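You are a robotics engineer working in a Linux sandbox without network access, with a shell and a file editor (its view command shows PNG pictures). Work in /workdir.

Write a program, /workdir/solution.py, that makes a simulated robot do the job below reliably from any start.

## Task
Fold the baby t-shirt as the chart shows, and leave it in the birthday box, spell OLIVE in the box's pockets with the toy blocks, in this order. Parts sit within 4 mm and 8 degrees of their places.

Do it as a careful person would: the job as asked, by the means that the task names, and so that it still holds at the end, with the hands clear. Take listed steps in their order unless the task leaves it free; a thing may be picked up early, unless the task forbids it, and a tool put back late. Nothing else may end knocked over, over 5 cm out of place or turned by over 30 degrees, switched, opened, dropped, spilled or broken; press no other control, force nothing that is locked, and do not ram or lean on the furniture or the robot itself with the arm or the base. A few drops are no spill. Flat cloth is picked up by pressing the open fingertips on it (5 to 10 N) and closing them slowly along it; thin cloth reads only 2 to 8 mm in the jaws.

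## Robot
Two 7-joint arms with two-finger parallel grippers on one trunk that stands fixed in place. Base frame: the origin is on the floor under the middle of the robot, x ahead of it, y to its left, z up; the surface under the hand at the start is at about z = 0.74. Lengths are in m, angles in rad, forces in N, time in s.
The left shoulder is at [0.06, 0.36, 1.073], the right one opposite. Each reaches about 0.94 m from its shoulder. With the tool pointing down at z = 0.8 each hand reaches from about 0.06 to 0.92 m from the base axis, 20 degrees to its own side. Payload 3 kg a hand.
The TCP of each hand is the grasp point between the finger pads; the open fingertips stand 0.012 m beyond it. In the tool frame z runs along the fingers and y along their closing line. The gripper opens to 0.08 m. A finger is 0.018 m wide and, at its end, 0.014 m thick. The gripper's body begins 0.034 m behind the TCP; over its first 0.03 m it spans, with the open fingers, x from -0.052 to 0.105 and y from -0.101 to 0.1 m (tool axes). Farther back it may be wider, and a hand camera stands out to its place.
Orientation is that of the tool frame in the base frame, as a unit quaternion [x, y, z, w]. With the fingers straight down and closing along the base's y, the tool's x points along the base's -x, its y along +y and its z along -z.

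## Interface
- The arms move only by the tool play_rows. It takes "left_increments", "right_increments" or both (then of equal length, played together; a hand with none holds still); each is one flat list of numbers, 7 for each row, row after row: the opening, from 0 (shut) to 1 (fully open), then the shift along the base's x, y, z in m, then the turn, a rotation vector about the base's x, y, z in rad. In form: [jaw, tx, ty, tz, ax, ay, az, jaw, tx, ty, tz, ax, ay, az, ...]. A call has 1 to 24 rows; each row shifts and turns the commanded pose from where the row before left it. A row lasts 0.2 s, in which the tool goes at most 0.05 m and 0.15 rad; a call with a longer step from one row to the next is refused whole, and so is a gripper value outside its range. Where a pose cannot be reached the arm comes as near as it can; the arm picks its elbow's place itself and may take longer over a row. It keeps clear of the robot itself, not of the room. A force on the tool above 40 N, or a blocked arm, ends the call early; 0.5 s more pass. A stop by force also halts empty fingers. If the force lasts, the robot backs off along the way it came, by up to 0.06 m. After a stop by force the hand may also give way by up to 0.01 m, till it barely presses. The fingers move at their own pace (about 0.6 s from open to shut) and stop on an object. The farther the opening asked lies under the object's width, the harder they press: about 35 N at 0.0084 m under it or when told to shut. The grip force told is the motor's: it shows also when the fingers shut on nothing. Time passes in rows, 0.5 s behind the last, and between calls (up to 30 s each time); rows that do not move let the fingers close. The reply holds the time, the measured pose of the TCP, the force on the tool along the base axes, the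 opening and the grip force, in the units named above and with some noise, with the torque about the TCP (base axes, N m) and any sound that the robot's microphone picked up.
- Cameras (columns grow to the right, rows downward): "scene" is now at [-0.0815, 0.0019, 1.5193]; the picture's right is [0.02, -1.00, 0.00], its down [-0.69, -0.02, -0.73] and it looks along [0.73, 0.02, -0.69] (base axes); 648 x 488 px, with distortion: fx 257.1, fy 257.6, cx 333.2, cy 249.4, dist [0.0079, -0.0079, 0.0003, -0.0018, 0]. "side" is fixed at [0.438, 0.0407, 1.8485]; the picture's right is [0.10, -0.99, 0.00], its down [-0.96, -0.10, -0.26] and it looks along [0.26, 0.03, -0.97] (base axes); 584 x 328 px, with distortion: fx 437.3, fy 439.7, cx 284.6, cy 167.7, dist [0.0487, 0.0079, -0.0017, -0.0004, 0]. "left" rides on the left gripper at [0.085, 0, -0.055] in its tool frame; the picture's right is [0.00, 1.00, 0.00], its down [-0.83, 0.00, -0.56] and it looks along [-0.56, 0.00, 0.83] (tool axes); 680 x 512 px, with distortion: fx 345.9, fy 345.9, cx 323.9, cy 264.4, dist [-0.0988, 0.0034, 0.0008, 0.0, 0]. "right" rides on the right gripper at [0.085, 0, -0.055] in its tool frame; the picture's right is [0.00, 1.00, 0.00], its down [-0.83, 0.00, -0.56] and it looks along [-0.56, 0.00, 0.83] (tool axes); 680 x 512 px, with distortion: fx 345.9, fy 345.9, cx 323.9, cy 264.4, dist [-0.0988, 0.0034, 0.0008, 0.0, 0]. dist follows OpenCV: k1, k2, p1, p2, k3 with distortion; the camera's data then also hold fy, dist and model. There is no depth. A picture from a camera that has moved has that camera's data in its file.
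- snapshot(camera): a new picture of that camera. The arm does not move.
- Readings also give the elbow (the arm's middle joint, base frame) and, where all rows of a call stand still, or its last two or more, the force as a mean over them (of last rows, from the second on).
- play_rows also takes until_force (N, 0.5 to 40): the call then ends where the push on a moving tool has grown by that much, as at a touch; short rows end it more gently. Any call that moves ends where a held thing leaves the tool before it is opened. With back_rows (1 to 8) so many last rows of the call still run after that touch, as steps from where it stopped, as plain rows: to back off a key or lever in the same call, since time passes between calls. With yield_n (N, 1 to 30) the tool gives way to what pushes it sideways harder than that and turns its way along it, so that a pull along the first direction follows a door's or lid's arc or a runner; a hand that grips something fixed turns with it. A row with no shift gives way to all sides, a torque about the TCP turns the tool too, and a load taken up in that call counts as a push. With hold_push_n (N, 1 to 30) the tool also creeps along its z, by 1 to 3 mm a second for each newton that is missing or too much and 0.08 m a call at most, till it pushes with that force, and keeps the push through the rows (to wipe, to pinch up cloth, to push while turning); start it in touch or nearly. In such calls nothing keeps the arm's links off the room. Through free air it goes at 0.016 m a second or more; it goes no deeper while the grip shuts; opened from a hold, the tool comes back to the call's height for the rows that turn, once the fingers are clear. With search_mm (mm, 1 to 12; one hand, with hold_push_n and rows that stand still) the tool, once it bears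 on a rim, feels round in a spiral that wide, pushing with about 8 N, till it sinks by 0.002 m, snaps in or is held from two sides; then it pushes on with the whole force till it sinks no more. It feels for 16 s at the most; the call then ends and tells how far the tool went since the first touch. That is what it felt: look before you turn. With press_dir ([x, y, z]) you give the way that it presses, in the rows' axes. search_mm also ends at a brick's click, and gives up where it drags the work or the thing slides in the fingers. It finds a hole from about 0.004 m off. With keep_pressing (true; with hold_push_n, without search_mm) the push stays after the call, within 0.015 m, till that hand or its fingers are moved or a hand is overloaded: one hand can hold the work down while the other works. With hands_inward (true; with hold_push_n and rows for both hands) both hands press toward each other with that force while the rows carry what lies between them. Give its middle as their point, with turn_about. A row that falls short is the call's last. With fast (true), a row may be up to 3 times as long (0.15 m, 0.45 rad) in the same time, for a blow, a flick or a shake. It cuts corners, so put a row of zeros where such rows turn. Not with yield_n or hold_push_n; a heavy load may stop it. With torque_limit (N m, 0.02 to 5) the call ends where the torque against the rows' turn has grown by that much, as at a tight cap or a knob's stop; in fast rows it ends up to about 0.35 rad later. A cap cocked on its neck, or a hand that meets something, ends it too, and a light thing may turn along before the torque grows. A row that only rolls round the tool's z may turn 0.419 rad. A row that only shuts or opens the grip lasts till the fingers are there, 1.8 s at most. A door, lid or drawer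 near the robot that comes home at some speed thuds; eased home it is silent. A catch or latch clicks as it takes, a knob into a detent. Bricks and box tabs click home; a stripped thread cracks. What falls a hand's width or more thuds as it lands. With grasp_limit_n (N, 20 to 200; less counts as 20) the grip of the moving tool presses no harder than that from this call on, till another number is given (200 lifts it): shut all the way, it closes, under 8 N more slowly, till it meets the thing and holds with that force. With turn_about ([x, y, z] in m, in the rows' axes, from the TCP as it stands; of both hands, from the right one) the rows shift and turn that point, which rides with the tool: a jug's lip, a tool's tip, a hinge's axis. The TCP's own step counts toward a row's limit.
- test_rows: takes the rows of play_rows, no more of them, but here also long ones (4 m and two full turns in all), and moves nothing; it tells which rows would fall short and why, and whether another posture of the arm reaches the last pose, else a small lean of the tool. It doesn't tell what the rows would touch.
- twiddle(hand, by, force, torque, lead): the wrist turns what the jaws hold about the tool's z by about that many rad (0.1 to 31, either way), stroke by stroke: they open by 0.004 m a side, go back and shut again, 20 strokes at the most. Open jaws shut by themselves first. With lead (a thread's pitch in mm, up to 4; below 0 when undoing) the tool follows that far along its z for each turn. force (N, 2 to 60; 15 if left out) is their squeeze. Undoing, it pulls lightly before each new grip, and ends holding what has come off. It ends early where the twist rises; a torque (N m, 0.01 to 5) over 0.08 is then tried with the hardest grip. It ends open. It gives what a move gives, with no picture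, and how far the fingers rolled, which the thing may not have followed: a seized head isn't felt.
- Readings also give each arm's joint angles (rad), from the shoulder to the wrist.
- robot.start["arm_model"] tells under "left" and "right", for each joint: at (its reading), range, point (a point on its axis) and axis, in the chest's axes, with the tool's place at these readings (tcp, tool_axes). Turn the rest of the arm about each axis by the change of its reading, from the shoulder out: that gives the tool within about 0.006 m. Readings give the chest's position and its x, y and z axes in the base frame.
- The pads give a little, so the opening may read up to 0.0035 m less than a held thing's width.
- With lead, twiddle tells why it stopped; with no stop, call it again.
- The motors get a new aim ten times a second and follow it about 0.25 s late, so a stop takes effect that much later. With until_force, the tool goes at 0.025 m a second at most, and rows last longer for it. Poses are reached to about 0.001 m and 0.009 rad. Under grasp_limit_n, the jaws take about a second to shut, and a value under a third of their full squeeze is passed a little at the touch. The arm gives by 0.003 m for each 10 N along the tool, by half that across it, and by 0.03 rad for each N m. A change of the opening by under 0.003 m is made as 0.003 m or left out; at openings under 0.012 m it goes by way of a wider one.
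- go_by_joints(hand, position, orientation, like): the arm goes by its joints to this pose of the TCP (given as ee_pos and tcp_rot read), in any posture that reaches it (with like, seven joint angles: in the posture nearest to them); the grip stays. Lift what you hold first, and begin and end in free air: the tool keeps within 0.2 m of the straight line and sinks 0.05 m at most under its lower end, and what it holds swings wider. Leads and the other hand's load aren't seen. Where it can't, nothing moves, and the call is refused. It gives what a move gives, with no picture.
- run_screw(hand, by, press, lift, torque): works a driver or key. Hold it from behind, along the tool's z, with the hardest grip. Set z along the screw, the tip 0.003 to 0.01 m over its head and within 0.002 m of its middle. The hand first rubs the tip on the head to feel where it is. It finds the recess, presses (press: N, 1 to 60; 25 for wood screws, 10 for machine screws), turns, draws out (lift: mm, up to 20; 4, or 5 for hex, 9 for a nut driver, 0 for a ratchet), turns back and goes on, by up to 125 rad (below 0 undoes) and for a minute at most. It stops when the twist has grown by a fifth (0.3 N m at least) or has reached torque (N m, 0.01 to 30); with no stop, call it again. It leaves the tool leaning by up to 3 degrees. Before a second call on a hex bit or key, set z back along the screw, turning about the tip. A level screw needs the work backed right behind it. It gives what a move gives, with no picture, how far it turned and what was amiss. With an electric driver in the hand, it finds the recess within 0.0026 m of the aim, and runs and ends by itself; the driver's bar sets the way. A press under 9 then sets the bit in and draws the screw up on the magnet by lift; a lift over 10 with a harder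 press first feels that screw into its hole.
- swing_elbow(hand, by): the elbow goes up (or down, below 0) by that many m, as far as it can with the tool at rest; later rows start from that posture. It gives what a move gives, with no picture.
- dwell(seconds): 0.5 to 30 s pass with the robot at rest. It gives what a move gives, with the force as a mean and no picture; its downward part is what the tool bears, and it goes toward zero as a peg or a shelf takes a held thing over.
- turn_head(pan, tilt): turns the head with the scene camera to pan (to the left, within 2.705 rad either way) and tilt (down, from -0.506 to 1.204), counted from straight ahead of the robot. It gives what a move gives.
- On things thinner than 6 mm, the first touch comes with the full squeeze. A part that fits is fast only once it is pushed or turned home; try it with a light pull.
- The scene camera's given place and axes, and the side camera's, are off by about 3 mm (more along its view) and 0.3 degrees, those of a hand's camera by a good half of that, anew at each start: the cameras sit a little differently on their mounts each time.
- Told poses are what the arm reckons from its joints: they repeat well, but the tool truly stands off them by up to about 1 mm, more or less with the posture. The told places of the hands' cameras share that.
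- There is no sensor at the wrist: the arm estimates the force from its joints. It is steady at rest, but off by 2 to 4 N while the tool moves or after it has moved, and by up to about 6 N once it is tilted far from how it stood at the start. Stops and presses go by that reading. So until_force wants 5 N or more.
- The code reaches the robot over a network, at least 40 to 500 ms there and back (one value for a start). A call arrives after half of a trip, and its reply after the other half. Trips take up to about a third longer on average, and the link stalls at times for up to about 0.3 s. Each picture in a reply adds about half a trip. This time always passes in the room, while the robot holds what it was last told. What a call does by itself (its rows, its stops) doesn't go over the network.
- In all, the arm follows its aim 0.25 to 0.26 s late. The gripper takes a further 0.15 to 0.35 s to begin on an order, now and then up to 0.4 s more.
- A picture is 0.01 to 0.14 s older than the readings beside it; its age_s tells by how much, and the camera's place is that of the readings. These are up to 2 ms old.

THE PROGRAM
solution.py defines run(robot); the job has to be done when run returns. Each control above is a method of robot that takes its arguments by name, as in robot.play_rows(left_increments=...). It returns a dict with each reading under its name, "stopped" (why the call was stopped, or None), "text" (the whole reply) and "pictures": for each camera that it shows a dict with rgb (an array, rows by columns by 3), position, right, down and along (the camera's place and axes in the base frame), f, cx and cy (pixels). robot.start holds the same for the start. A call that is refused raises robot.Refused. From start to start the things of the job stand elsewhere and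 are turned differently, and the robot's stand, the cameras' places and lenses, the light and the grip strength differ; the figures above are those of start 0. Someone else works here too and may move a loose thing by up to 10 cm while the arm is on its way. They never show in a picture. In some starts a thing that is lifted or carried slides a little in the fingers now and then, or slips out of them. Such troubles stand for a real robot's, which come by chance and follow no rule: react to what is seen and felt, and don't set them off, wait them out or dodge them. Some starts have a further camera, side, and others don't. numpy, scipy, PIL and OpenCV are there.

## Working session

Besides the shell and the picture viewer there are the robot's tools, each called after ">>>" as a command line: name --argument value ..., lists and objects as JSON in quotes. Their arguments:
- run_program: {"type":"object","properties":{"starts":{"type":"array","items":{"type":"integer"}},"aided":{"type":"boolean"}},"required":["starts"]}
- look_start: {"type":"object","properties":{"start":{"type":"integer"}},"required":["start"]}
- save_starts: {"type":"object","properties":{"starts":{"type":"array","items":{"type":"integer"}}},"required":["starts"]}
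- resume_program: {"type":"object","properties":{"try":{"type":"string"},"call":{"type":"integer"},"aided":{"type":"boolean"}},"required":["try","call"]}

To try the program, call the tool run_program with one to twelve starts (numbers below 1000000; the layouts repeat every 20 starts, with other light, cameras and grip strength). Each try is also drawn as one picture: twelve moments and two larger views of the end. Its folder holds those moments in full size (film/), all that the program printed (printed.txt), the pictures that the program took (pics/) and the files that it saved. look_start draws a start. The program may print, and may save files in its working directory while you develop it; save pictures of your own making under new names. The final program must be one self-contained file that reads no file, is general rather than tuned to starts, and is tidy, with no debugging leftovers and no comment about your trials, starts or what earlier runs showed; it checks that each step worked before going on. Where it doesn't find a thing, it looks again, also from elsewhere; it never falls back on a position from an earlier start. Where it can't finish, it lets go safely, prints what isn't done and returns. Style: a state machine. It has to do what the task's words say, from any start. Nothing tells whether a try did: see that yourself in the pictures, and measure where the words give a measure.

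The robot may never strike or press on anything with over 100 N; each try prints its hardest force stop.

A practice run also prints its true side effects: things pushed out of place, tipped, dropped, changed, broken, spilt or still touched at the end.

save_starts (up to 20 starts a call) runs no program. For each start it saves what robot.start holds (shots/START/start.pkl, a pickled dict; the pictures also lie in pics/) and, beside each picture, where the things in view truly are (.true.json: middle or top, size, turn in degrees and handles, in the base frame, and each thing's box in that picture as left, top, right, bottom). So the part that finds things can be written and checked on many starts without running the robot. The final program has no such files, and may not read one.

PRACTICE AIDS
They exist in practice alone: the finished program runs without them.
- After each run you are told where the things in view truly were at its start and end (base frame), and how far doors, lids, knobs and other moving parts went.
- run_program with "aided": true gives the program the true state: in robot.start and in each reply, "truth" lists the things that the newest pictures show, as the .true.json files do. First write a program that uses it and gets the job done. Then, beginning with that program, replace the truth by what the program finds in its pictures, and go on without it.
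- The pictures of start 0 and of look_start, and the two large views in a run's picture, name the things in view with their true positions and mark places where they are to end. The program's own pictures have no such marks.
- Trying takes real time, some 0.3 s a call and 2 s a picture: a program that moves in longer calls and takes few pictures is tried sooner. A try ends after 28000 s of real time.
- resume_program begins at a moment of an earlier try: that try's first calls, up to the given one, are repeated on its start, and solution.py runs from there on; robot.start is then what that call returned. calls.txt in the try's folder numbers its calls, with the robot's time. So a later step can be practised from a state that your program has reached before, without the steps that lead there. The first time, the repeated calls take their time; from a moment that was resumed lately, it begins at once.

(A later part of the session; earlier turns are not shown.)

```bash
cd /workdir; cat src/e_shirt.py
```

```text
# ---------------------------------------------------------------- folding the shirt

WIDTH, LENGTH, TOLERANCE = 0.15, 0.18, 0.01
ON_CLOTH = 0.7565
FAR, NEAR = -1, 1
SLEEVE_U, HEM_U = -0.1, -0.322
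HALF_GRIP = 0.052


def side_by_side(frame, points, z, splay=0.0):
    """Poses at two points of a frame, for the left and the right hand, with the cameras outward."""
    places = dict(zip(HANDS, frame.world(points)))
    along = angle_of(places["left"] - places["right"])
    axis = wrapped(wrapped(frame.angle, along, 90), 90)
    return {h: pose(places[h], z, axis - 90 - 90 * SIDE[h], SIDE[h] * splay * heading(axis)) for h in HANDS}


def path_through(stages):
    """Each hand's list of poses, from a list of both hands' poses."""
    return {h: [poses[h] for poses in stages] for h in stages[0]}


class FoldShirt(Machine):
    """Spreads the shirt face down, folds in its sides and its hem, and turns it over into the box."""

    RESPREAD = (0.27, 0.07, 0.06, 0.3)
    FAR_LINES, SLEEVE_SHIFT = (0.076, 0.071), 0.012
    NEAR_EXTRA = (0.008, 0.002)
    HEM_GAP = 0.037
    FOLD_INSET, FOLD_OPENING, END_LEAN = 0.006, 0.35, 15

    def __init__(self, arms, room):
        super().__init__(arms, room)
        self.middle, self.axis = room.heap, 96.0
        self.lane = room.heap[1] - (0.05 if room.heap[1] > 0 else 0.03)
        self.faults = []

    def rest(self, hand):
        return pose((0.53, self.lane + 0.34 * SIDE[hand]), 0.95, -90 * SIDE[hand])

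    def workplace(self, ahead, aside, angle):
        """A frame near the lane, moved toward the middle of the robot so that both hands reach it."""
        return Frame((self.room.edge + ahead, self.lane + aside + np.clip(0.03 - self.lane, 0, 0.05)), angle)

    # -- looking

    def look(self, z):
        """The shirt's outline, seen from above by the camera of the nearer hand."""
        hand, other = HANDS if self.middle[1] > -0.04 else HANDS[::-1]
        yaw = -90 * SIDE[hand] if abs(self.axis - 90) < 45 else 0
        self.arms.rise(HANDS, 0.82)
        self.arms.move({hand: [camera_pose(self.middle - 0.09 * heading(yaw), 1.18, yaw, 12)],
                        other: [self.rest(other)]}, jaw={hand: 1.0})
        self.picture = self.arms.picture(hand)
        outline = shirt_outline(self.picture, self.middle, z)
        if outline is None:
            self.room.look_round(0.0)
            self.middle = self.room.heap
            raise Trouble("the shirt was not in view")
        return outline

    def look_flat(self, template=SHIRT_EDGE):
        """The spread shirt's frame, its outline in that frame, and the share of its edge that lies as it should."""
        outline = self.look(0.744)
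        guesses = [Frame(middle_of(outline) + turned([0.17, v], angle), angle)
                   for angle in (self.axis - 6, self.axis + 6) for v in (-0.03, 0.0, 0.03)]
        frame, share = fit_shirt(outline, self.room.edge, template, guesses)
        self.axis = frame.angle
        print("    flat", frame.origin, frame.angle, share, "far",
              np.array([reach_at(frame.local(outline), u, FAR) for u in (-0.05, -0.1, -0.15, -0.2, -0.26, -0.32)]))
        return frame, frame.local(outline), share

    def look_band(self, z, trim):
        """The folded shirt's frame, with u toward the collar, and its outline in that frame."""
        outline = self.look(z)
        frame = fit_band(outline, self.axis, trim)
        self.axis, self.middle = frame.angle, frame.origin
        points = frame.local(outline)
        print("    band", frame.origin, frame.angle, "length", np.ptp(points[:, 0]), "widths", widths_of(points))
        return frame, points

    # -- handling cloth

    def come_down(self, poses, opening):
        above = {h: at_height(p, 0.85) for h, p in poses.items()}
        if len(poses) == 2:
            between = poses["left"][:2] - poses["right"][:2]
            for h in HANDS:
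                above[h][:2] += SIDE[h] * max(0.0, 0.2 - np.linalg.norm(between)) / 2 * unit(between)
        paths = {h: [above[h], raised(poses[h], 0.02), poses[h]] if h in poses else [self.rest(h)] * 3 for h in HANDS}
        self.arms.move(paths, jaw={h: opening for h in poses}, exact=False)

    def pinch(self, poses, opening=0.3):
        """Presses the open fingertips on the cloth, shuts them, and makes sure that they hold it."""
        self.come_down(poses, opening)
        self.arms.set_jaws(poses, opening, 0.0, hold_push_n=4)
        weak = [h for h in poses if self.arms.grip(h) < 12]
        if weak:
            self.arms.play({h: [[0, 0, 0, 0.003, 0, 0, 0], [self.arms.width(h) / FULL_OPENING + 0.08] + [0] * 6, [0] * 7]
                            for h in weak})
        print("    pinch", {h: (self.arms.pose(h), self.arms.width(h), self.arms.grip(h)) for h in poses})
        if any(self.arms.width(h) < 0.0008 for h in poses):
            raise Trouble("a pinch missed the cloth")

    def release(self, hands, wipe=(0, 0), opening=0.25):
        """Opens, brushes the cloth flat in the way of wipe, and rises."""
        self.arms.play({h: [[opening] + [0] * 6] + [[opening, *np.divide(wipe, 2), 0.002, 0, 0, 0]] * 2
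                        + [[opening, 0, 0, dz, 0, 0, 0] for dz in (0.01, 0.03, 0.04)] for h in hands})

    def turn_over(self, goals, steps=8):
        """Carries the pinched edge through an arc to its goals, as one turns a page."""
        paths = {h: [] for h in goals}
        for h, goal in goals.items():
            start = self.arms.pose(h)
            radius = np.linalg.norm(goal[:2] - start[:2]) / 2
            for part in np.arange(1, steps + 1) / steps:
                slack = 1 - 0.2 * np.sin(np.pi * part)
                p = start + part * (goal - start)
                p[:2] = (start[:2] + goal[:2] + (start[:2] - goal[:2]) * slack * np.cos(np.pi * part)) / 2
                paths[h].append(raised(p, radius * slack * np.sin(np.pi * part)))
        self.arms.move(paths, step=0.035, exact=False)

    def slide(self, stages, opening, force):
        """Presses on the cloth at the first poses and slides it through the others."""
        self.come_down(stages[0], opening)
        self.arms.set_jaws(stages[0], opening, opening, hold_push_n=force)
        self.arms.move({h: [at_height(p, self.arms.pose(h)[2]) for p in path[1:]] for h, path in path_through(stages).items()},
                       step=0.025, hold_push_n=force)
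        self.arms.rise(stages[0], 0.83)

    def lay_out(self, sleeve, hem, apart, d, e, out):
        """Takes the shirt by a sleeve and the hem's corner below it, lets it hang, and draws it over the table's edge."""
        self.pinch({"left": pose(sleeve, ON_CLOTH, -90, (0, 10)), "right": pose(hem, ON_CLOTH, 90, (0, -10))})
        edge, (shoulder_x, shoulder_y, _) = self.room.edge, SHOULDER["left"]
        out = min(out, shoulder_x + np.sqrt(0.8 ** 2 - (shoulder_y - self.lane - apart / 2) ** 2) - edge)
        ways = {"left": [(0.04, 1.06 + d), (-0.07, 1.03 + d), (-0.07, 0.8 + d), (d - 0.05, 0.785), (out - 0.025, 0.775), (out, 0.762)],
                "right": [(0.04, 1.06), (-0.07, 1.03), (-0.07, 0.8), (-0.05, 0.785), (out - e - 0.025, 0.775), (out - e, 0.762)]}
        paths = {h: [pose((edge + x, self.lane + apart / 2 * SIDE[h]), z, -90 * SIDE[h]) for x, z in ways[h]] for h in HANDS}
        lifted = {"left": pose((edge + 0.14, sleeve[1] + 0.013), 0.9, -90),
                  "right": pose((edge + 0.14, min(hem[1], sleeve[1] - 0.22)), 0.9, 90)}
        self.arms.move({h: [lifted[h]] + paths[h][:2] for h in HANDS})
        self.arms.move({h: paths[h][2:] for h in HANDS}, exact=False)
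        self.release(HANDS)
        self.middle, self.axis = np.array([edge + 0.15, self.lane]), 96.0

    def fold_side(self, frame, points, side, lines):
        """Folds one side in, along a line that lies so far from the middle at the sleeve and at the hem."""
        stations, lines = np.array([SLEEVE_U, HEM_U]), np.array(lines)
        reaches = np.array([reach_at(points, u, side) for u in stations]) - 0.008
        while frame.world([SLEEVE_U, side * reaches[0]])[0] < self.room.edge + 0.008:
            reaches[0] -= 0.002
        print("    side", reaches, lines)
        hands = [h for h, reach, line in zip(HANDS, reaches, lines) if reach > line + 0.012]
        grips = side_by_side(frame, np.stack([stations, side * reaches], -1), ON_CLOTH)
        goals = side_by_side(frame, np.stack([stations - (self.SLEEVE_SHIFT, 0), side * (2 * lines - reaches)], -1), 0.766)
        if not hands:
            raise Trouble("there is nothing to fold in")
        self.pinch({h: grips[h] for h in hands})
        self.turn_over({h: goals[h] for h in hands})
        self.release(hands, -side * 0.01 * frame.v)

    # -- states

    def open_heap(self):
        """Pulls the heap open by the two corners that point toward the robot."""
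        outline = self.look(0.748)
        self.room.edge = table_edge(self.picture, self.middle[1]) or self.room.edge
        self.lay_out(extreme(outline, (-1, 1)) + (0.003, -0.011), extreme(outline, (0.3, -1)) + (0.006, 0.017),
                     0.28, 0.07, 0.06, 0.28)
        return self.spread

    def spread(self):
        """Lays the shirt out anew until it lies flat, and then folds in its far side."""
        frame, points, share = self.look_flat()
        tries = self.visits["spread"]
        if share > 0.88 - 0.02 * tries and reach_at(points, HEM_U, FAR) > HEM_HALF - 0.003 * tries:
            self.fold_side(frame, points, FAR, self.FAR_LINES)
            return self.draw_in
        if tries > 8:
            raise Trouble("the shirt does not come to lie flat")
        corners = extreme(points, (0.5, FAR)) + (-0.012, 0.007), extreme(points, (-1, 0.7 * FAR)) + (0.008, 0.006)
        self.lay_out(*frame.world(corners), *self.RESPREAD)
        return self.spread

    def draw_in(self):
        """Slides the shirt onto the table until its near sleeve can be taken, and then folds in its near side."""
        frame, points, share = self.look_flat(SHIRT_EDGE[SHIRT_EDGE[:, 1] > -0.055])
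        folds = np.array([reach_at(points, u, FAR) for u in (SLEEVE_U, HEM_U)])
        if folds.max() > 0.105:
            self.fold_side(frame, points, FAR, self.FAR_LINES)
            return self.draw_in
        if frame.world([SLEEVE_U, NEAR * 0.195])[0] < self.room.edge:
            goal = Frame((self.room.edge + 0.21, frame.origin[1]), 92)
            spots = [[u, FAR * (reach_at(points, u, FAR) - 0.018)] for u in (-0.08, -0.27)]
            self.slide([side_by_side(frame.toward(goal, part), spots, 0.763) for part in (0, 0.5, 1)], 0.1, 6)
            self.middle, self.axis = goal.world([-0.17, 0.04]), goal.angle
            return self.draw_in
        self.fold_side(frame, points, NEAR, np.clip(WIDTH - folds, 0.064, 0.086) + self.NEAR_EXTRA)
        self.middle, self.axis = frame.world([-0.17, 0]), frame.angle
        return self.turn_strip

    def turn_strip(self):
        """Turns the strip until the two hands can take its hem side by side, and then folds the hem up."""
        frame, points = self.look_band(0.748, (0.02, 0.04))
        if self.visits["turn_strip"] == 1 and np.ptp(points[:, 1]) > WIDTH + 0.035:
            self.visits["turn_strip"] = 0
            return self.draw_in
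        goal = self.workplace(0.18, 0.0, 22)
        if abs(frame.angle - goal.angle) > 15:
            spots = [[0.095, 0], [-0.125, 0]]
            self.slide([side_by_side(frame.toward(goal, part), spots, 0.764) for part in np.linspace(0, 1, 7)], 0.9, 5)
            self.middle, self.axis = goal.origin, goal.angle
            return self.turn_strip
        collar, across = points[:, 0].max(), HALF_GRIP * np.array([1, -1])
        grips = np.array([[end_at(points, v, -1) + 0.009, v] for v in across])
        self.pinch(side_by_side(frame, grips, 0.758, 8))
        frame = Frame(frame.world([-0.07, 0]), frame.angle)
        self.arms.move(path_through([side_by_side(frame, grips, 0.768, 8)]), step=0.025)
        self.turn_over(side_by_side(frame, [[collar - self.HEM_GAP, v] for v in across], 0.772, 8), steps=10)
        self.release(HANDS, 0.012 * frame.u)
        self.middle = frame.world([collar - LENGTH / 2, 0])
        return self.turn_packet

    def turn_packet(self):
        """Turns the packet until its collar points at the robot, and then lays it into the box."""
        frame, points = self.look_band(0.755, (0.02, 0.05))
        if np.ptp(points[:, 0]) > 0.9 * SHIRT_LENGTH:
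            return self.turn_strip
        goal = self.workplace(0.12, -0.04, 180)
        if abs(wrapped(frame.angle - goal.angle)) > 35:
            stages = [frame.toward(goal, part) for part in np.linspace(0, 1, 9)]
            self.slide([{"right": pose(stage.origin, 0.772, stage.angle)} for stage in stages], 0.95, 6)
            self.middle, self.axis = goal.origin, goal.angle
            return self.turn_packet
        self.lay_in_box(frame, points)
        return self.check

    def lay_in_box(self, frame, points):
        """Lifts the packet by its fold and draws it, face up, onto the box's floor; with one hand if the box is far."""
        self.room.look_at_box()
        box = self.room.box
        both = distance_from("left", box.world([BOX_FRONT, BOX_SIDE])) < 0.78
        across = HALF_GRIP * np.array([-1, 1]) * both
        fold = np.mean([end_at(points, v, -1) for v in across]) + self.FOLD_INSET
        hang = points[:, 0].max() - fold

        def at(place, u, z, lean=0.0):
            if not both:
                return {"right": pose(place.world([u, 0]), z, wrapped(place.angle - 90), lean * place.u)}
            poses = side_by_side(place, [[u, v] for v in across], z, 10)
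            return {h: p + [0, 0, 0, 0, *(lean * place.u)] for h, p in poses.items()}

        self.pinch(at(frame, fold, 0.76), self.FOLD_OPENING)
        lift = [at(frame, fold + hang * 0.8 * (1 - np.cos(t)), 0.76 + 0.85 * hang * np.sin(t)) for t in (0.4, 0.8, 1.2)]
        over = Frame(frame.world([fold + hang * 0.7, 0]), frame.angle)
        self.arms.move(path_through(lift + [at(over, 0, 0.975)]), step=0.035)
        bed = Frame(box.world([BOX_FRONT + 0.188, BOX_SIDE - 0.089] if both else [BOX_FRONT + 0.195, 0]), box.angle + 180)
        carry = [at(over.toward(bed, part), 0, 0.975, 25 * part) for part in (0.25, 0.5, 0.75)]
        self.arms.move(path_through(carry + [at(bed, 0, 0.96, 25)]), step=0.03)
        lay = [at(bed, u, z, 25 + (self.END_LEAN - 25) * u / 0.15)
               for u, z in ((0, 0.925), (0.02, 0.89), (0.06, 0.845), (0.105, 0.8), (0.14, 0.775), (0.15, 0.768))]
        self.arms.move(path_through(lay), step=0.025, exact=False)
        print("    laid", {h: (self.arms.pose(h), self.arms.width(h), self.arms.grip(h)) for h in lay[0]})
        self.release(lay[0], opening=0.28)
        self.middle = bed.world([0.07, 0])

    def check(self):
        """Measures the shirt in the box."""
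        self.arms.rise(HANDS, 0.84)
        self.arms.go("left", self.rest("left"))
        picture = self.room.look_at_box()
        outline = shirt_outline(picture, self.middle, 0.756)
        if outline is None or not over_box(self.room.box, middle_of(outline)):
            raise Trouble("the shirt does not lie in the box")
        frame = fit_band(outline, self.room.box.angle, (0.02, 0.04))
        points = frame.local(outline)
        print("    final", frame.origin, frame.angle, "length", np.ptp(points[:, 0]), "widths", widths_of(points), np.ptp(points[:, 1]))
        return None
```

```bash
cd /workdir; cat src/b_shirt_vision.py src/d_room.py src/dd_machine.py src/g_run.py
```

```text
# ---------------------------------------------------------------- seeing the shirt

# The flat shirt's left half: u runs from the hem to the collar, whose tips lie at u = 0.
SHIRT_HALF = np.array([[-0.012, 0.0], [-0.008, 0.028], [0.0, 0.042], [-0.022, 0.075], [-0.073, 0.205],
                       [-0.146, 0.172], [-0.141, 0.131], [-0.340, 0.124], [-0.340, 0.0]])
SHIRT_LENGTH, HEM_HALF = 0.34, 0.124


def along_polygon(corners, spacing=0.005):
    return np.concatenate([np.linspace(a, b, int(np.linalg.norm(b - a) / spacing) + 1, endpoint=False)
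                           for a, b in zip(corners, corners[1:])])


SHIRT_EDGE = np.concatenate([along_polygon(SHIRT_HALF), along_polygon(SHIRT_HALF * [1, -1])])


def shirt_outline(picture, near, z, pixel=0.001, half=0.33):
    view = TopView(picture, z, near, half, pixel)
    teal = (view.g - view.r > 0.07) & (np.abs(view.b - view.g) < 0.065)
    outlines = view.outlines(opened(teal, 3), 0.008)
    return outlines[0] if outlines else None


def table_edge(picture, y):
    """The x at which the wood begins, or None."""
    view = TopView(picture, TABLE, (0.55, y), (0.2, 0.25), 0.002)
    wood = (view.r - view.b > 0.035) & (view.r > view.g)
    floor = view.seen & (view.b > view.r - 0.01) & (view.g - view.r < 0.05)
    steps = np.array([(wood[k:k + 6].mean(0) * floor[k - 6:k].mean(0)).mean() for k in range(6, len(wood) - 6)])
    return view.places[6 + np.argmax(steps), 0, 0] if steps.max() > 0.15 else None


def fit_shirt(outline, edge, template, guesses):
    """Lays the flat shirt's edge on an outline; gives its frame and the share of the edge that fits."""
    tree = cKDTree(outline)

    def misses(x):
        points = Frame(x[:2], x[2]).world(template)
        return np.where(points[:, 0] > edge + 0.005, tree.query(points)[0], 0.004)

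    def share(x):
        on_table = Frame(x[:2], x[2]).world(template)[:, 0] > edge + 0.005
        return (misses(x)[on_table] < 0.007).sum() / max(on_table.sum(), 0.7 * len(template))

    fits = []
    for guess in guesses:
        x = np.array([*guess.origin, guess.angle])
        for scale in (0.02, 0.003):
            x = least_squares(misses, x, loss="cauchy", f_scale=scale, x_scale=[0.01, 0.01, 3],
                              diff_step=1e-3, max_nfev=25).x
        fits.append(x)
    best = max(fits, key=share)
    return Frame(best[:2], best[2]), share(best)


def reach_at(points, u, side, band=0.004):
    """How far an outline (in a frame's axes) reaches to one side at a given u."""
    near = points[np.abs(points[:, 0] - u) < band]
    if not len(near):
        raise Trouble("the shirt is shorter than it should be")
    return (side * near[:, 1]).max()


def end_at(points, v, side):
    """How far an outline (in a frame's axes) reaches ahead (side 1) or back (-1) at a given v."""
    return side * reach_at(points[:, ::-1], v, side)


def fit_band(outline, angle, trim=(0.02, 0.04)):
    """The frame of a band of cloth that runs about along angle, with its origin in the middle."""
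    frame = Frame(middle_of(outline), angle)
    for _ in range(3):
        points = frame.local(outline)
        stations = np.linspace(points[:, 0].min() + trim[0], points[:, 0].max() - trim[1], 20)
        middles = [(reach_at(points, u, 1) - reach_at(points, u, -1)) / 2 for u in stations]
        slope, offset = np.polyfit(stations, middles, 1)
        frame = Frame(frame.world([0, offset]), frame.angle + np.degrees(np.arctan(slope)))
    return frame




def widths_of(points):
    """A band's widths from its shoulders to its other end."""
    stations = np.linspace(points[:, 0].max() - 0.04, points[:, 0].min() + 0.015, 7)
    return np.array([reach_at(points, u, 1) + reach_at(points, u, -1) for u in stations])
# ---------------------------------------------------------------- where things are

class Room:
    """Keeps track of the table's edge, the heap and the box."""

    def __init__(self, arms):
        self.arms = arms
        self.heap = self.edge = self.box = None
        self.read_scene(arms.robot.start["pictures"].get("scene") or arms.picture("scene"))
        for pan in (0.0, -0.4, 0.4):
            if self.heap is not None and self.edge and self.box:
                return
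            self.look_round(pan)
        if self.heap is None or not self.edge or not self.box:
            raise Trouble("the shirt, the table or the box is not to be seen")

    def read_scene(self, picture):
        outline = shirt_outline(picture, (0.72, 0.0), 0.76, 0.003, (0.25, 0.7))
        if outline is not None:
            self.heap = middle_of(outline)
            self.edge = self.edge or table_edge(picture, self.heap[1])
        self.box = rough_box(picture) or self.box

    def look_round(self, pan):
        """Looks with the head's camera, with the hands out of its way."""
        self.arms.rise(HANDS, 0.9)
        self.arms.move({h: [pose((0.4, 0.55 * SIDE[h]), 1.0, 0)] for h in HANDS}, exact=False)
        self.arms.robot.turn_head(pan=pan, tilt=0.8)
        self.read_scene(self.arms.picture("scene"))

    def look_at_box(self, empty=range(5)):
        """Finds the box anew with the right hand's camera, and gives the picture."""
        for attempt, z in enumerate((1.08, 1.18, 1.1)):
            if attempt == 2:
                self.look_round(-0.3)
            middle = self.box.world([BOX_MIDDLE, 0])
            self.arms.go("right", camera_pose(middle - (0.065, 0), z, 0, 16), jaw=1.0)
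            picture = self.arms.picture("right")
            box = find_box(picture, middle, empty)
            print("    box", box and (box.origin, box.angle))
            if box:
                self.box = box
                return picture
        raise Trouble("the box is not to be seen")
# ---------------------------------------------------------------- the state machine

class Machine:
    """Runs states: each is a method that does one step and returns the next state, or None at the end."""

    MOST_STEPS, MOST_TROUBLES = 40, 8

    def __init__(self, arms, room):
        self.arms, self.room = arms, room
        self.visits = Counter()

    def recover(self, state):
        """Makes the hands safe after a state went wrong, and names the state to go on with."""
        self.arms.let_go()
        return state

    def run(self, state):
        troubles, failed = 0, False
        while state:
            if sum(self.visits.values()) >= self.MOST_STEPS or troubles > self.MOST_TROUBLES:
                raise Trouble(f"too many tries; the last step was {state.__name__}")
            try:
                if failed:
                    state, failed = self.recover(state), False
                print(f"{self.arms.reading['time_s']:.0f} s: {state.__name__}")
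                self.visits[state.__name__] += 1
                state = state()
            except (Trouble, self.arms.robot.Refused) as trouble:
                print("   ", trouble)
                troubles, failed = troubles + 1, True
# ---------------------------------------------------------------- the job

def run(robot):
    arms = Arms(robot)
    undone = {"shirt": ["the shirt is not folded into the box"], "name": ["the name is not spelled"]}
    try:
        room = Room(arms)
        shirt = FoldShirt(arms, room)
        shirt.run(shirt.open_heap)
        undone["shirt"] = shirt.faults
        name = SpellName(arms, room)
        try:
            name.run(name.survey)
        finally:
            undone["name"] = [f"the {letter} is not in its pocket" for letter in NAME if letter not in name.seated]
    except Exception as trouble:
        print("Giving up:", repr(trouble))
    try:
        arms.let_go()
    except (Trouble, robot.Refused) as trouble:
        print("The hands could not be lifted clear:", trouble)
    undone = undone["shirt"] + undone["name"]
    print("Not done: " + "; ".join(undone) + "." if undone else "Done.")
```

```bash
cd /workdir; cat src/f_blocks.py; cat src/c_box_vision.py
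```

```text
# ---------------------------------------------------------------- spelling the name

BELOW_TOP, HOVER, CARRY = 0.005, 0.08, 0.84
UPRIGHT_REACH, FARTHEST, WRIST_RANGE = 0.783, 0.872, 140
BLOCK_OPENING = 0.56
BLOCK_EDGE = along_polygon(BLOCK / 2 * np.array([[1, 1], [1, -1], [-1, -1], [-1, 1], [1, 1]]))
BOX_EDGE = along_polygon(np.array([[BOX_BACK, BOX_SIDE], [BOX_BACK, -BOX_SIDE], [BOX_FRONT, -BOX_SIDE],
                                   [BOX_FRONT, BOX_SIDE], [BOX_BACK, BOX_SIDE]]))

Grasp = namedtuple("Grasp", "hand pose opening")


def wrist_twist(hand, place, yaw):
    return abs(yaw - easy_yaw(hand, place))


class SpellName(Machine):
    """The left hand brings each block to the middle of the table; the right hand sets it into its pocket."""

    MOST_STEPS, MOST_TROUBLES = 110, 14

    def __init__(self, arms, room):
        super().__init__(arms, room)
        self.blocks = {}
        self.seated = set()
        self.letter = NAME[0]
        self.first_look = room.heap[1] + 0.27

    def rest(self, hand):
        return pose((0.5, min(0.42 * SIDE[hand], self.room.box.origin[1] - 0.1) if hand == "right" else 0.42), 0.98, 0)

    def pocket(self, letter):
        return self.room.box.world(POCKETS[NAME.index(letter)])

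    # -- planning

    def obstacles(self, letter):
        """Points on the edges of all that stands as high as the fingertips when they take this block."""
        tips = self.blocks[letter].top - BELOW_TOP - 0.014
        edges = [b.frame.world(BLOCK_EDGE) for n, b in self.blocks.items() if n != letter and b.top > tips]
        return np.concatenate(edges + [self.room.box.world(BOX_EDGE) if RIM > tips else np.full((1, 2), 9.0)])

    def clearance(self, letter, grasp):
        """The gap between the things around and the open fingers, or the body of a leaning hand."""
        u, v = Frame(grasp.pose[:2], grasp.pose[3]).local(self.obstacles(letter)).T
        gap = np.maximum(np.abs(u) - 0.012, np.abs(v) - grasp.opening * FULL_OPENING / 2 - 0.018).min()
        if np.linalg.norm(grasp.pose[4:]) > 15:
            gap = min(gap, np.maximum(np.abs(u - 0.075) - 0.055, np.abs(v) - 0.105).min())
        return gap

    def upright_grasp(self, letter, hand, angle):
        """The grasp from straight above, turned by an angle from the block's letter."""
        block = self.blocks[letter]
        yaw = wrapped(block.frame.angle + angle, easy_yaw(hand, block.frame.origin))
        return Grasp(hand, pose(block.frame.origin, block.top - BELOW_TOP, yaw), BLOCK_OPENING)

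    def far_grasp(self, letter, hand):
        """The grasp with the arm stretched out; the jaws turn the block square as they shut."""
        frame = self.blocks[letter].frame
        back = SHOULDER[hand][:2] - frame.origin
        short = np.clip(np.linalg.norm(back) - FARTHEST, 0.0, 0.016)
        yaw = wrapped(angle_of(back), easy_yaw(hand, frame.origin))
        width = BLOCK * np.abs(heading(yaw - frame.angle)).sum()
        place = frame.origin + short * unit(back)
        return Grasp(hand, in_reach(hand, pose(place, ON_TABLE - 0.007, yaw)), (width + 0.014) / FULL_OPENING)

    def best_grasp(self, letter, turn=0.0):
        """The grasp with room for the fingers, and for the wrist to turn the block by so much."""
        block = self.blocks[letter]
        hand = min(HANDS, key=lambda h: distance_from(h, block.frame.origin))
        if distance_from(hand, block.frame.origin) > UPRIGHT_REACH and block.top == ON_TABLE:
            return self.far_grasp(letter, hand)

        def worth(grasp):
            twist = max(wrist_twist(hand, grasp.pose, grasp.pose[3]), wrist_twist(hand, self.middle(), grasp.pose[3] + turn))
            return min(self.clearance(letter, grasp), 0.008) - twist * 2e-5 - 0.1 * (twist > WRIST_RANGE)

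        return max((self.upright_grasp(letter, hand, angle) for angle in (0, 90, 180, 270)), key=worth)

    def ready(self, letter):
        """Whether the right hand can take this block as its pocket needs it."""
        block, grasp = self.blocks[letter], self.upright_grasp(letter, "right", 90)
        return (block.letter_up and block.top == ON_TABLE and distance_from("right", grasp.pose) < UPRIGHT_REACH
                and wrist_twist("right", grasp.pose, grasp.pose[3]) < WRIST_RANGE and self.clearance(letter, grasp) > 0)

    def middle(self):
        return np.array([self.room.edge + 0.14, 0.0])

    def free_spot(self, letter, room):
        """A place that both hands reach, with so much room around it or else the most."""
        spots = [self.middle() + (x, y) for x in np.arange(-0.05, 0.1, 0.01) for y in np.arange(-0.2, 0.2, 0.01)]
        spots = np.array([spot for spot in spots if not over_box(self.room.box, spot)
                          and max(distance_from(h, spot) for h in HANDS) < UPRIGHT_REACH - 0.015])
        taken = [b.frame.world(BLOCK_EDGE) for n, b in self.blocks.items() if n != letter]
        gaps = cKDTree(np.concatenate(taken + [self.room.box.world(BOX_EDGE)])).query(spots)[0]
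        return spots[np.argmax(np.minimum(gaps, room) - 0.1 * np.linalg.norm(spots - self.middle(), axis=1))]

    # -- looking

    def visit(self, hand, goal, jaw=None):
        """Takes a hand to a pose, and the other one out of its way."""
        self.arms.rise(HANDS, CARRY)
        other = HANDS[hand == "left"]
        if np.linalg.norm(self.arms.pose(other)[:2] - goal[:2]) < 0.3:
            self.arms.go(other, self.rest(other), exact=False)
        self.arms.move({hand: [goal], other: [self.rest(other)]}, jaw={hand: jaw})

    def note(self, block):
        letter = block.letter
        if letter in "OI":
            before = self.blocks[letter].frame.angle if letter in self.blocks else self.room.box.angle
            block = block._replace(frame=Frame(block.frame.origin, wrapped(block.frame.angle, before, 180)))
        self.blocks[letter] = block
        print("    saw", letter, block.frame.origin, block.frame.angle, block[2:])

    def look_closely(self, grasp):
        """Looks at the block from above its grasp, and tells whether it lies as was thought."""
        before = self.blocks[self.letter]
        self.visit(grasp.hand, raised(grasp.pose, HOVER), jaw=1.0)
        sightings = find_blocks(self.arms.picture(grasp.hand), self.letter, before.frame.origin, 0.13, self.room.box)
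        found = best_sightings(sightings, [b for b in self.blocks.values() if b is not before])
        if not found:
            raise Trouble(f"the {self.letter} is no longer where it was")
        block = found[0]
        self.note(block)
        turn = wrapped(block.frame.angle - before.frame.angle, 0, 360 if block.letter_up else 90)
        return (np.linalg.norm(block.frame.origin - before.frame.origin) < 0.015 and abs(turn) < 15
                and block.letter_up == before.letter_up)

    def sits_in_pocket(self, picture, letter, slack):
        guess = Frame(self.pocket(letter), self.room.box.angle)
        block = refine_top(picture, match_top(picture, guess, IN_POCKET, letter, 10))
        turn = wrapped(block.frame.angle - guess.angle, 0, 180 if letter in "OI" else 360)
        print("    seat", letter, (block.frame.origin - guess.origin) * 1000, turn, block[2:])
        if not (block.letter_up and block.likeness > 0.72 and abs(turn) < 5
                and np.linalg.norm(block.frame.origin - guess.origin) < slack):
            return False
        self.blocks[letter] = block
        return True

    # -- handling blocks

    def holds_block(self, hand):
        return self.arms.grip(hand) > 5 and 0.024 < self.arms.width(hand) < 0.048

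    def take(self, grasp):
        """Grasps the block and lifts it; gives the pose at which it was grasped."""
        hand = grasp.hand
        self.arms.go(hand, raised(grasp.pose, 0.022), jaw=grasp.opening, step=0.02)
        if self.arms.go(hand, grasp.pose, until_force=12):
            raise Trouble("the fingers came down on something")
        self.arms.set_jaws([hand], 0.0)
        held = self.arms.pose(hand)
        print("    took", (held - grasp.pose) * [1000, 1000, 1000, 1, 1, 1], held[3:], self.arms.width(hand), self.arms.grip(hand))
        if not self.holds_block(hand):
            raise Trouble("the jaws did not shut on a block")
        self.arms.go(hand, at_height(held, max(CARRY, held[2] + 0.05)))
        return held

    def set_down(self, hand, goal):
        self.arms.go(hand, at_height(goal, self.arms.pose(hand)[2]), raised(goal, 0.016))
        if not self.holds_block(hand):
            raise Slipped("the block has left the jaws")
        self.arms.go(hand, raised(goal, -0.003), until_force=6)
        print("    down", self.arms.pose(hand) - goal)
        self.arms.set_jaws([hand], self.arms.width(hand) / FULL_OPENING + 0.2)
        self.arms.rise([hand], CARRY)

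    def shift_block(self, turn, room):
        """Carries the block to a free spot and turns it on the way."""
        letter, grasp = self.letter, self.best_grasp(self.letter, turn)
        block, leaning = self.blocks[letter], grasp.pose[4:].any()
        spot = self.free_spot(letter, 0.14 if leaning else room)
        held = self.take(grasp)
        if leaning:
            turn = wrapped(held[3] - block.frame.angle, 0, 90)
        z = held[2] - (block.top - ON_TABLE)
        self.set_down(grasp.hand, pose(spot, z, held[3] + (0 if leaning else turn), held[4:]))
        self.blocks[letter] = block._replace(frame=Frame(spot, block.frame.angle + turn), top=ON_TABLE)

    def letter_side(self, hand):
        """The way that a tipped block's letter faces; if no side shows it, any side will do."""
        frame = self.blocks[self.letter].frame
        sides = [wrapped(frame.angle + 90 * k, 180) for k in range(4)]
        for first in (0, 2):
            yaw = min((wrapped(sides[first] + 180 + aside, easy_yaw(hand, frame.origin)) for aside in (20, 45, 70)),
                      key=lambda y: max(wrist_twist(hand, frame.origin, y), 125) + 0.01 * abs(wrapped(y - frame.angle - 45, 0, 90)))
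            self.visit(hand, pose(frame.origin - 0.025 * heading(yaw), 0.83, yaw), jaw=1.0)
            picture = self.arms.picture(hand)
            for side in sides[first:first + 2]:
                if shows_letter(picture, self.blocks[self.letter], side):
                    return side
        return min(sides, key=lambda side: abs(side - 180))

    def recover(self, state):
        for hand in filter(self.holds_block, HANDS):
            try:
                self.arms.rise([hand], CARRY)
                self.set_down(hand, pose(self.free_spot(self.letter, 0.07), ON_TABLE - BELOW_TOP, self.arms.pose(hand)[3]))
            except Trouble as trouble:
                print("   ", trouble)
        self.arms.let_go()
        return self.survey

    # -- states

    def survey(self):
        """Finds the box, the blocks that sit in their pockets, and the other blocks."""
        def unsure(letter):
            enough = 0.78 if count > 2 else 0.93
            return letter not in self.seated and (letter not in self.blocks or trust(self.blocks[letter]) < enough)

        self.visit("right", camera_pose(self.room.box.world([BOX_MIDDLE - 0.065, 0]), 1.08, 0, 16), jaw=1.0)
        picture = self.room.look_at_box([k for k, n in enumerate(NAME) if n not in self.seated])
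        self.blocks = {}
        self.seated = {n for n in NAME if self.sits_in_pocket(picture, n, 0.006 if n in self.seated else 0.003)}
        seated, sightings = dict(self.blocks), []
        looks = [("left", 0.64, self.first_look, 0), ("right", 0.64, 0.0, 0), ("left", 0.66, 0.55, 0),
                 ("right", 0.66, -0.6, 0), ("left", 0.75, 0.3, -90), ("right", 0.75, -0.3, 90), None]
        for count, look in enumerate(looks):
            for letter in filter(unsure, NAME):
                sightings += find_blocks(picture, letter, (0.75, picture["position"][1]), (0.24, 0.34), self.room.box)
            self.blocks = dict(seated)
            for block in best_sightings(sightings, seated.values()):
                self.note(block)
            if look is None or not any(map(unsure, NAME)):
                break
            hand, x, y, yaw = look
            self.visit(hand, camera_pose((x, y), 1.1, yaw, 12), jaw=1.0)
            picture = self.arms.picture(hand)
        return self.choose if set(self.blocks) - self.seated else None

    def choose(self):
        """Picks the next letter, or first a block that is in its way."""
        loose = [n for n in NAME if n in self.blocks and n not in self.seated]
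        if not loose:
            return self.survey
        strays = [n for n in loose if self.blocks[n].top > ON_TABLE]
        others = sorted((n for n in loose[1:] if not self.ready(n)),
                        key=lambda n: np.linalg.norm(self.blocks[n].frame.origin - self.blocks[loose[0]].frame.origin))
        free = [n for n in loose[:1] + others if self.ready(n) or self.clearance(n, self.best_grasp(n)) > 0]
        self.letter = (strays + free + loose)[0]
        print("    letter", self.letter)
        block = self.blocks[self.letter]
        if self.ready(self.letter):
            return self.insert
        at_hand = block.top == ON_TABLE and np.linalg.norm(block.frame.origin - self.middle()) < 0.16
        return self.roll if at_hand and not block.letter_up else self.fetch

    def fetch(self):
        """Brings the block to the middle of the table, with its letter upright."""
        def turn():
            block = self.blocks[self.letter]
            return wrapped(self.room.box.angle - block.frame.angle, 0, 360 if block.letter_up else 90)

        if self.look_closely(self.best_grasp(self.letter, turn())):
            self.shift_block(turn(), 0.08)
        return self.choose

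    def roll(self):
        """Turns a tipped block's letter toward the robot, and then up."""
        hand = self.best_grasp(self.letter).hand
        if not self.look_closely(self.best_grasp(self.letter)):
            return self.choose
        self.shift_block(180 - self.letter_side(hand), 0.14)
        hand = self.best_grasp(self.letter).hand
        if not self.look_closely(self.upright_grasp(self.letter, hand, 90 * round((180 - self.blocks[self.letter].frame.angle) / 90))):
            return self.choose
        block = self.blocks[self.letter]
        yaw = wrapped(block.frame.angle, 180, 90) - 360 * (hand == "left")
        grasp = Grasp(hand, pose(block.frame.origin + 0.006 * heading(yaw), 0.763, yaw, 45 * heading(yaw)), BLOCK_OPENING)
        self.arms.go(hand, raised(grasp.pose, 0.06))
        self.take(grasp)
        self.set_down(hand, pose(block.frame.origin, 0.77, yaw, -24 * heading(yaw)))
        return self.survey

    def insert(self):
        """Sets the block into its pocket, and looks whether it sits there."""
        letter, arms = self.letter, self.arms
        if not self.look_closely(self.upright_grasp(letter, "right", 90)):
            return self.choose
        held = self.take(self.upright_grasp(letter, "right", 90))
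        in_hand = Frame(held[:2], held[3]).local(self.blocks[letter].frame.origin)[0]
        above_foot = held[2] - TABLE
        yaw = self.room.box.angle + 90
        arms.go("right", pose(self.pocket(letter) + 0.02 * heading(yaw), 0.85, yaw))
        first = NAME.index(letter)
        empty = [k for k in range(first, min(first + 2, len(NAME))) if NAME[k] not in self.seated]
        box, clearness = fit_pockets(arms.picture("right"), self.room.box, empty, 0.008, 0.0004)
        print("    pockets", box.origin, box.angle, clearness)
        if clearness < 0.1:
            raise Trouble("the pocket is not where it was")
        self.room.box, yaw = box, box.angle + 90
        goal = pose(self.pocket(letter) - in_hand * heading(yaw), RIM + above_foot, yaw)
        lean = in_reach("right", raised(goal, POCKET_FLOOR - RIM))[4:]
        goal = pose(goal[:2] + above_foot * np.radians(lean), goal[2], yaw, lean)
        arms.go("right", at_height(goal, 0.84), raised(goal, 0.009), step=0.02)
        print("    over", (arms.pose("right") - goal) * [1000, 1000, 1000, 1, 1, 1], lean)
        arms.go("right", raised(goal, 0.005))
        print("    over", (arms.pose("right") - goal) * [1000, 1000, 1000, 1, 1, 1])
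        arms.go("right", raised(goal, POCKET_FLOOR - RIM), until_force=6)
        print("    touch", (arms.pose("right") - goal) * [1000, 1000, 1000, 1, 1, 1])
        if arms.pose("right")[2] > goal[2] - 0.005:
            arms.set_jaws(["right"], 0.0, 0.0, hold_push_n=8, search_mm=4)
            print("    felt", (arms.pose("right") - goal) * [1000, 1000, 1000, 1, 1, 1], arms.reading["text"][:300])
        if arms.pose("right")[2] > goal[2] - 0.003:
            raise Trouble("the block does not go into its pocket")
        arms.set_jaws(["right"], 0.52)
        arms.go("right", at_height(arms.pose("right"), 0.82), pose(self.pocket(letter), 0.87, yaw))
        if not self.sits_in_pocket(arms.picture("right"), letter, 0.003):
            raise Trouble("the block does not sit in its pocket")
        self.seated.add(letter)
        return self.choose
# ---------------------------------------------------------------- seeing the box

# The box's frame has its origin in the middle pocket; u points from the box's front to its back.
BOX_MIDDLE, BOX_FRONT, BOX_BACK, BOX_SIDE = -0.116, -0.267, 0.035, 0.126
BOX_FLOOR, RIM, POCKET_FLOOR = 0.744, 0.772, 0.762
POCKETS = np.array([[0.0, 0.096 - 0.048 * k] for k in range(5)])
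POCKET = 0.033


def square(side, count=8):
    """Points on a square's sides, clear of its corners."""
    line = np.stack([np.full(count, side / 2), np.linspace(-0.012, 0.012, count)], -1)
    return np.concatenate([turned(line, a) for a in (0, 90, 180, 270)])


def pink_places(picture, near, half, pixel):
    view = TopView(picture, RIM, near, half, pixel, blur=0.7)
    pink = (view.r - view.g > 0.035) & (view.r - view.g < 0.17) & (view.b - view.g > -0.012) & (view.r > view.b)
    count, labels, stats, _ = cv2.connectedComponentsWithStats(closed(pink, 5).astype(np.uint8))
    long_ones = [k for k in range(1, count) if stats[k, 2:4].max() * pixel > 0.09]
    return view.places[np.isin(labels, long_ones) & pink]


def fit_pockets(picture, guess, which, shift, pixel):
    """The box's frame from the rims of some pockets, and how clearly they showed."""
    view = TopView(picture, RIM, guess.origin, 0.15, pixel)
    gap = 2 * pixel
    points = np.concatenate([POCKETS[k] + square(POCKET + side * gap) for side in (1, -1) for k in which])
    weights = np.repeat([2, -2], len(points) // 2) / len(points)
    green = np.where(view.seen, view.image[..., 1], np.median(view.image[..., 1]))
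    return view.best_frame(np.log(green + 10), points, weights, guess, shift, 2.0)


def find_box(picture, near, empty=range(5)):
    """The box's frame, in a picture taken from above it; or None."""
    pink = pink_places(picture, near, 0.28, 0.001)
    if len(pink) < 500:
        return None
    angle = wrapped(cv2.minAreaRect(pink.astype(np.float32))[2], 0, 90)
    low, high = np.percentile(turned(pink, -angle), (0.5, 99.5), axis=0)
    if abs(high[1] - low[1] - 2 * BOX_SIDE - 0.008) > 0.015:
        return None
    frame = Frame(turned([low[0] - BOX_FRONT + 0.004, (low[1] + high[1]) / 2], angle), angle)
    if not len(empty):
        return frame
    frame, clearness = fit_pockets(picture, frame, empty, 0.008, 0.001)
    return frame if clearness > 0.08 else None


def rough_box(picture):
    """The box's frame to within a few centimetres, from afar; or None."""
    pink = pink_places(picture, (0.73, -0.1), (0.22, 0.65), 0.003)
    if len(pink) < 30:
        return None
    pink = pink[np.abs(pink[:, 1] - np.median(pink[:, 1])) < 2.2 * BOX_SIDE]
    return Frame((pink[:, 0].min() - BOX_FRONT + 0.02, (pink[:, 1].min() + pink[:, 1].max()) / 2), 0)
```

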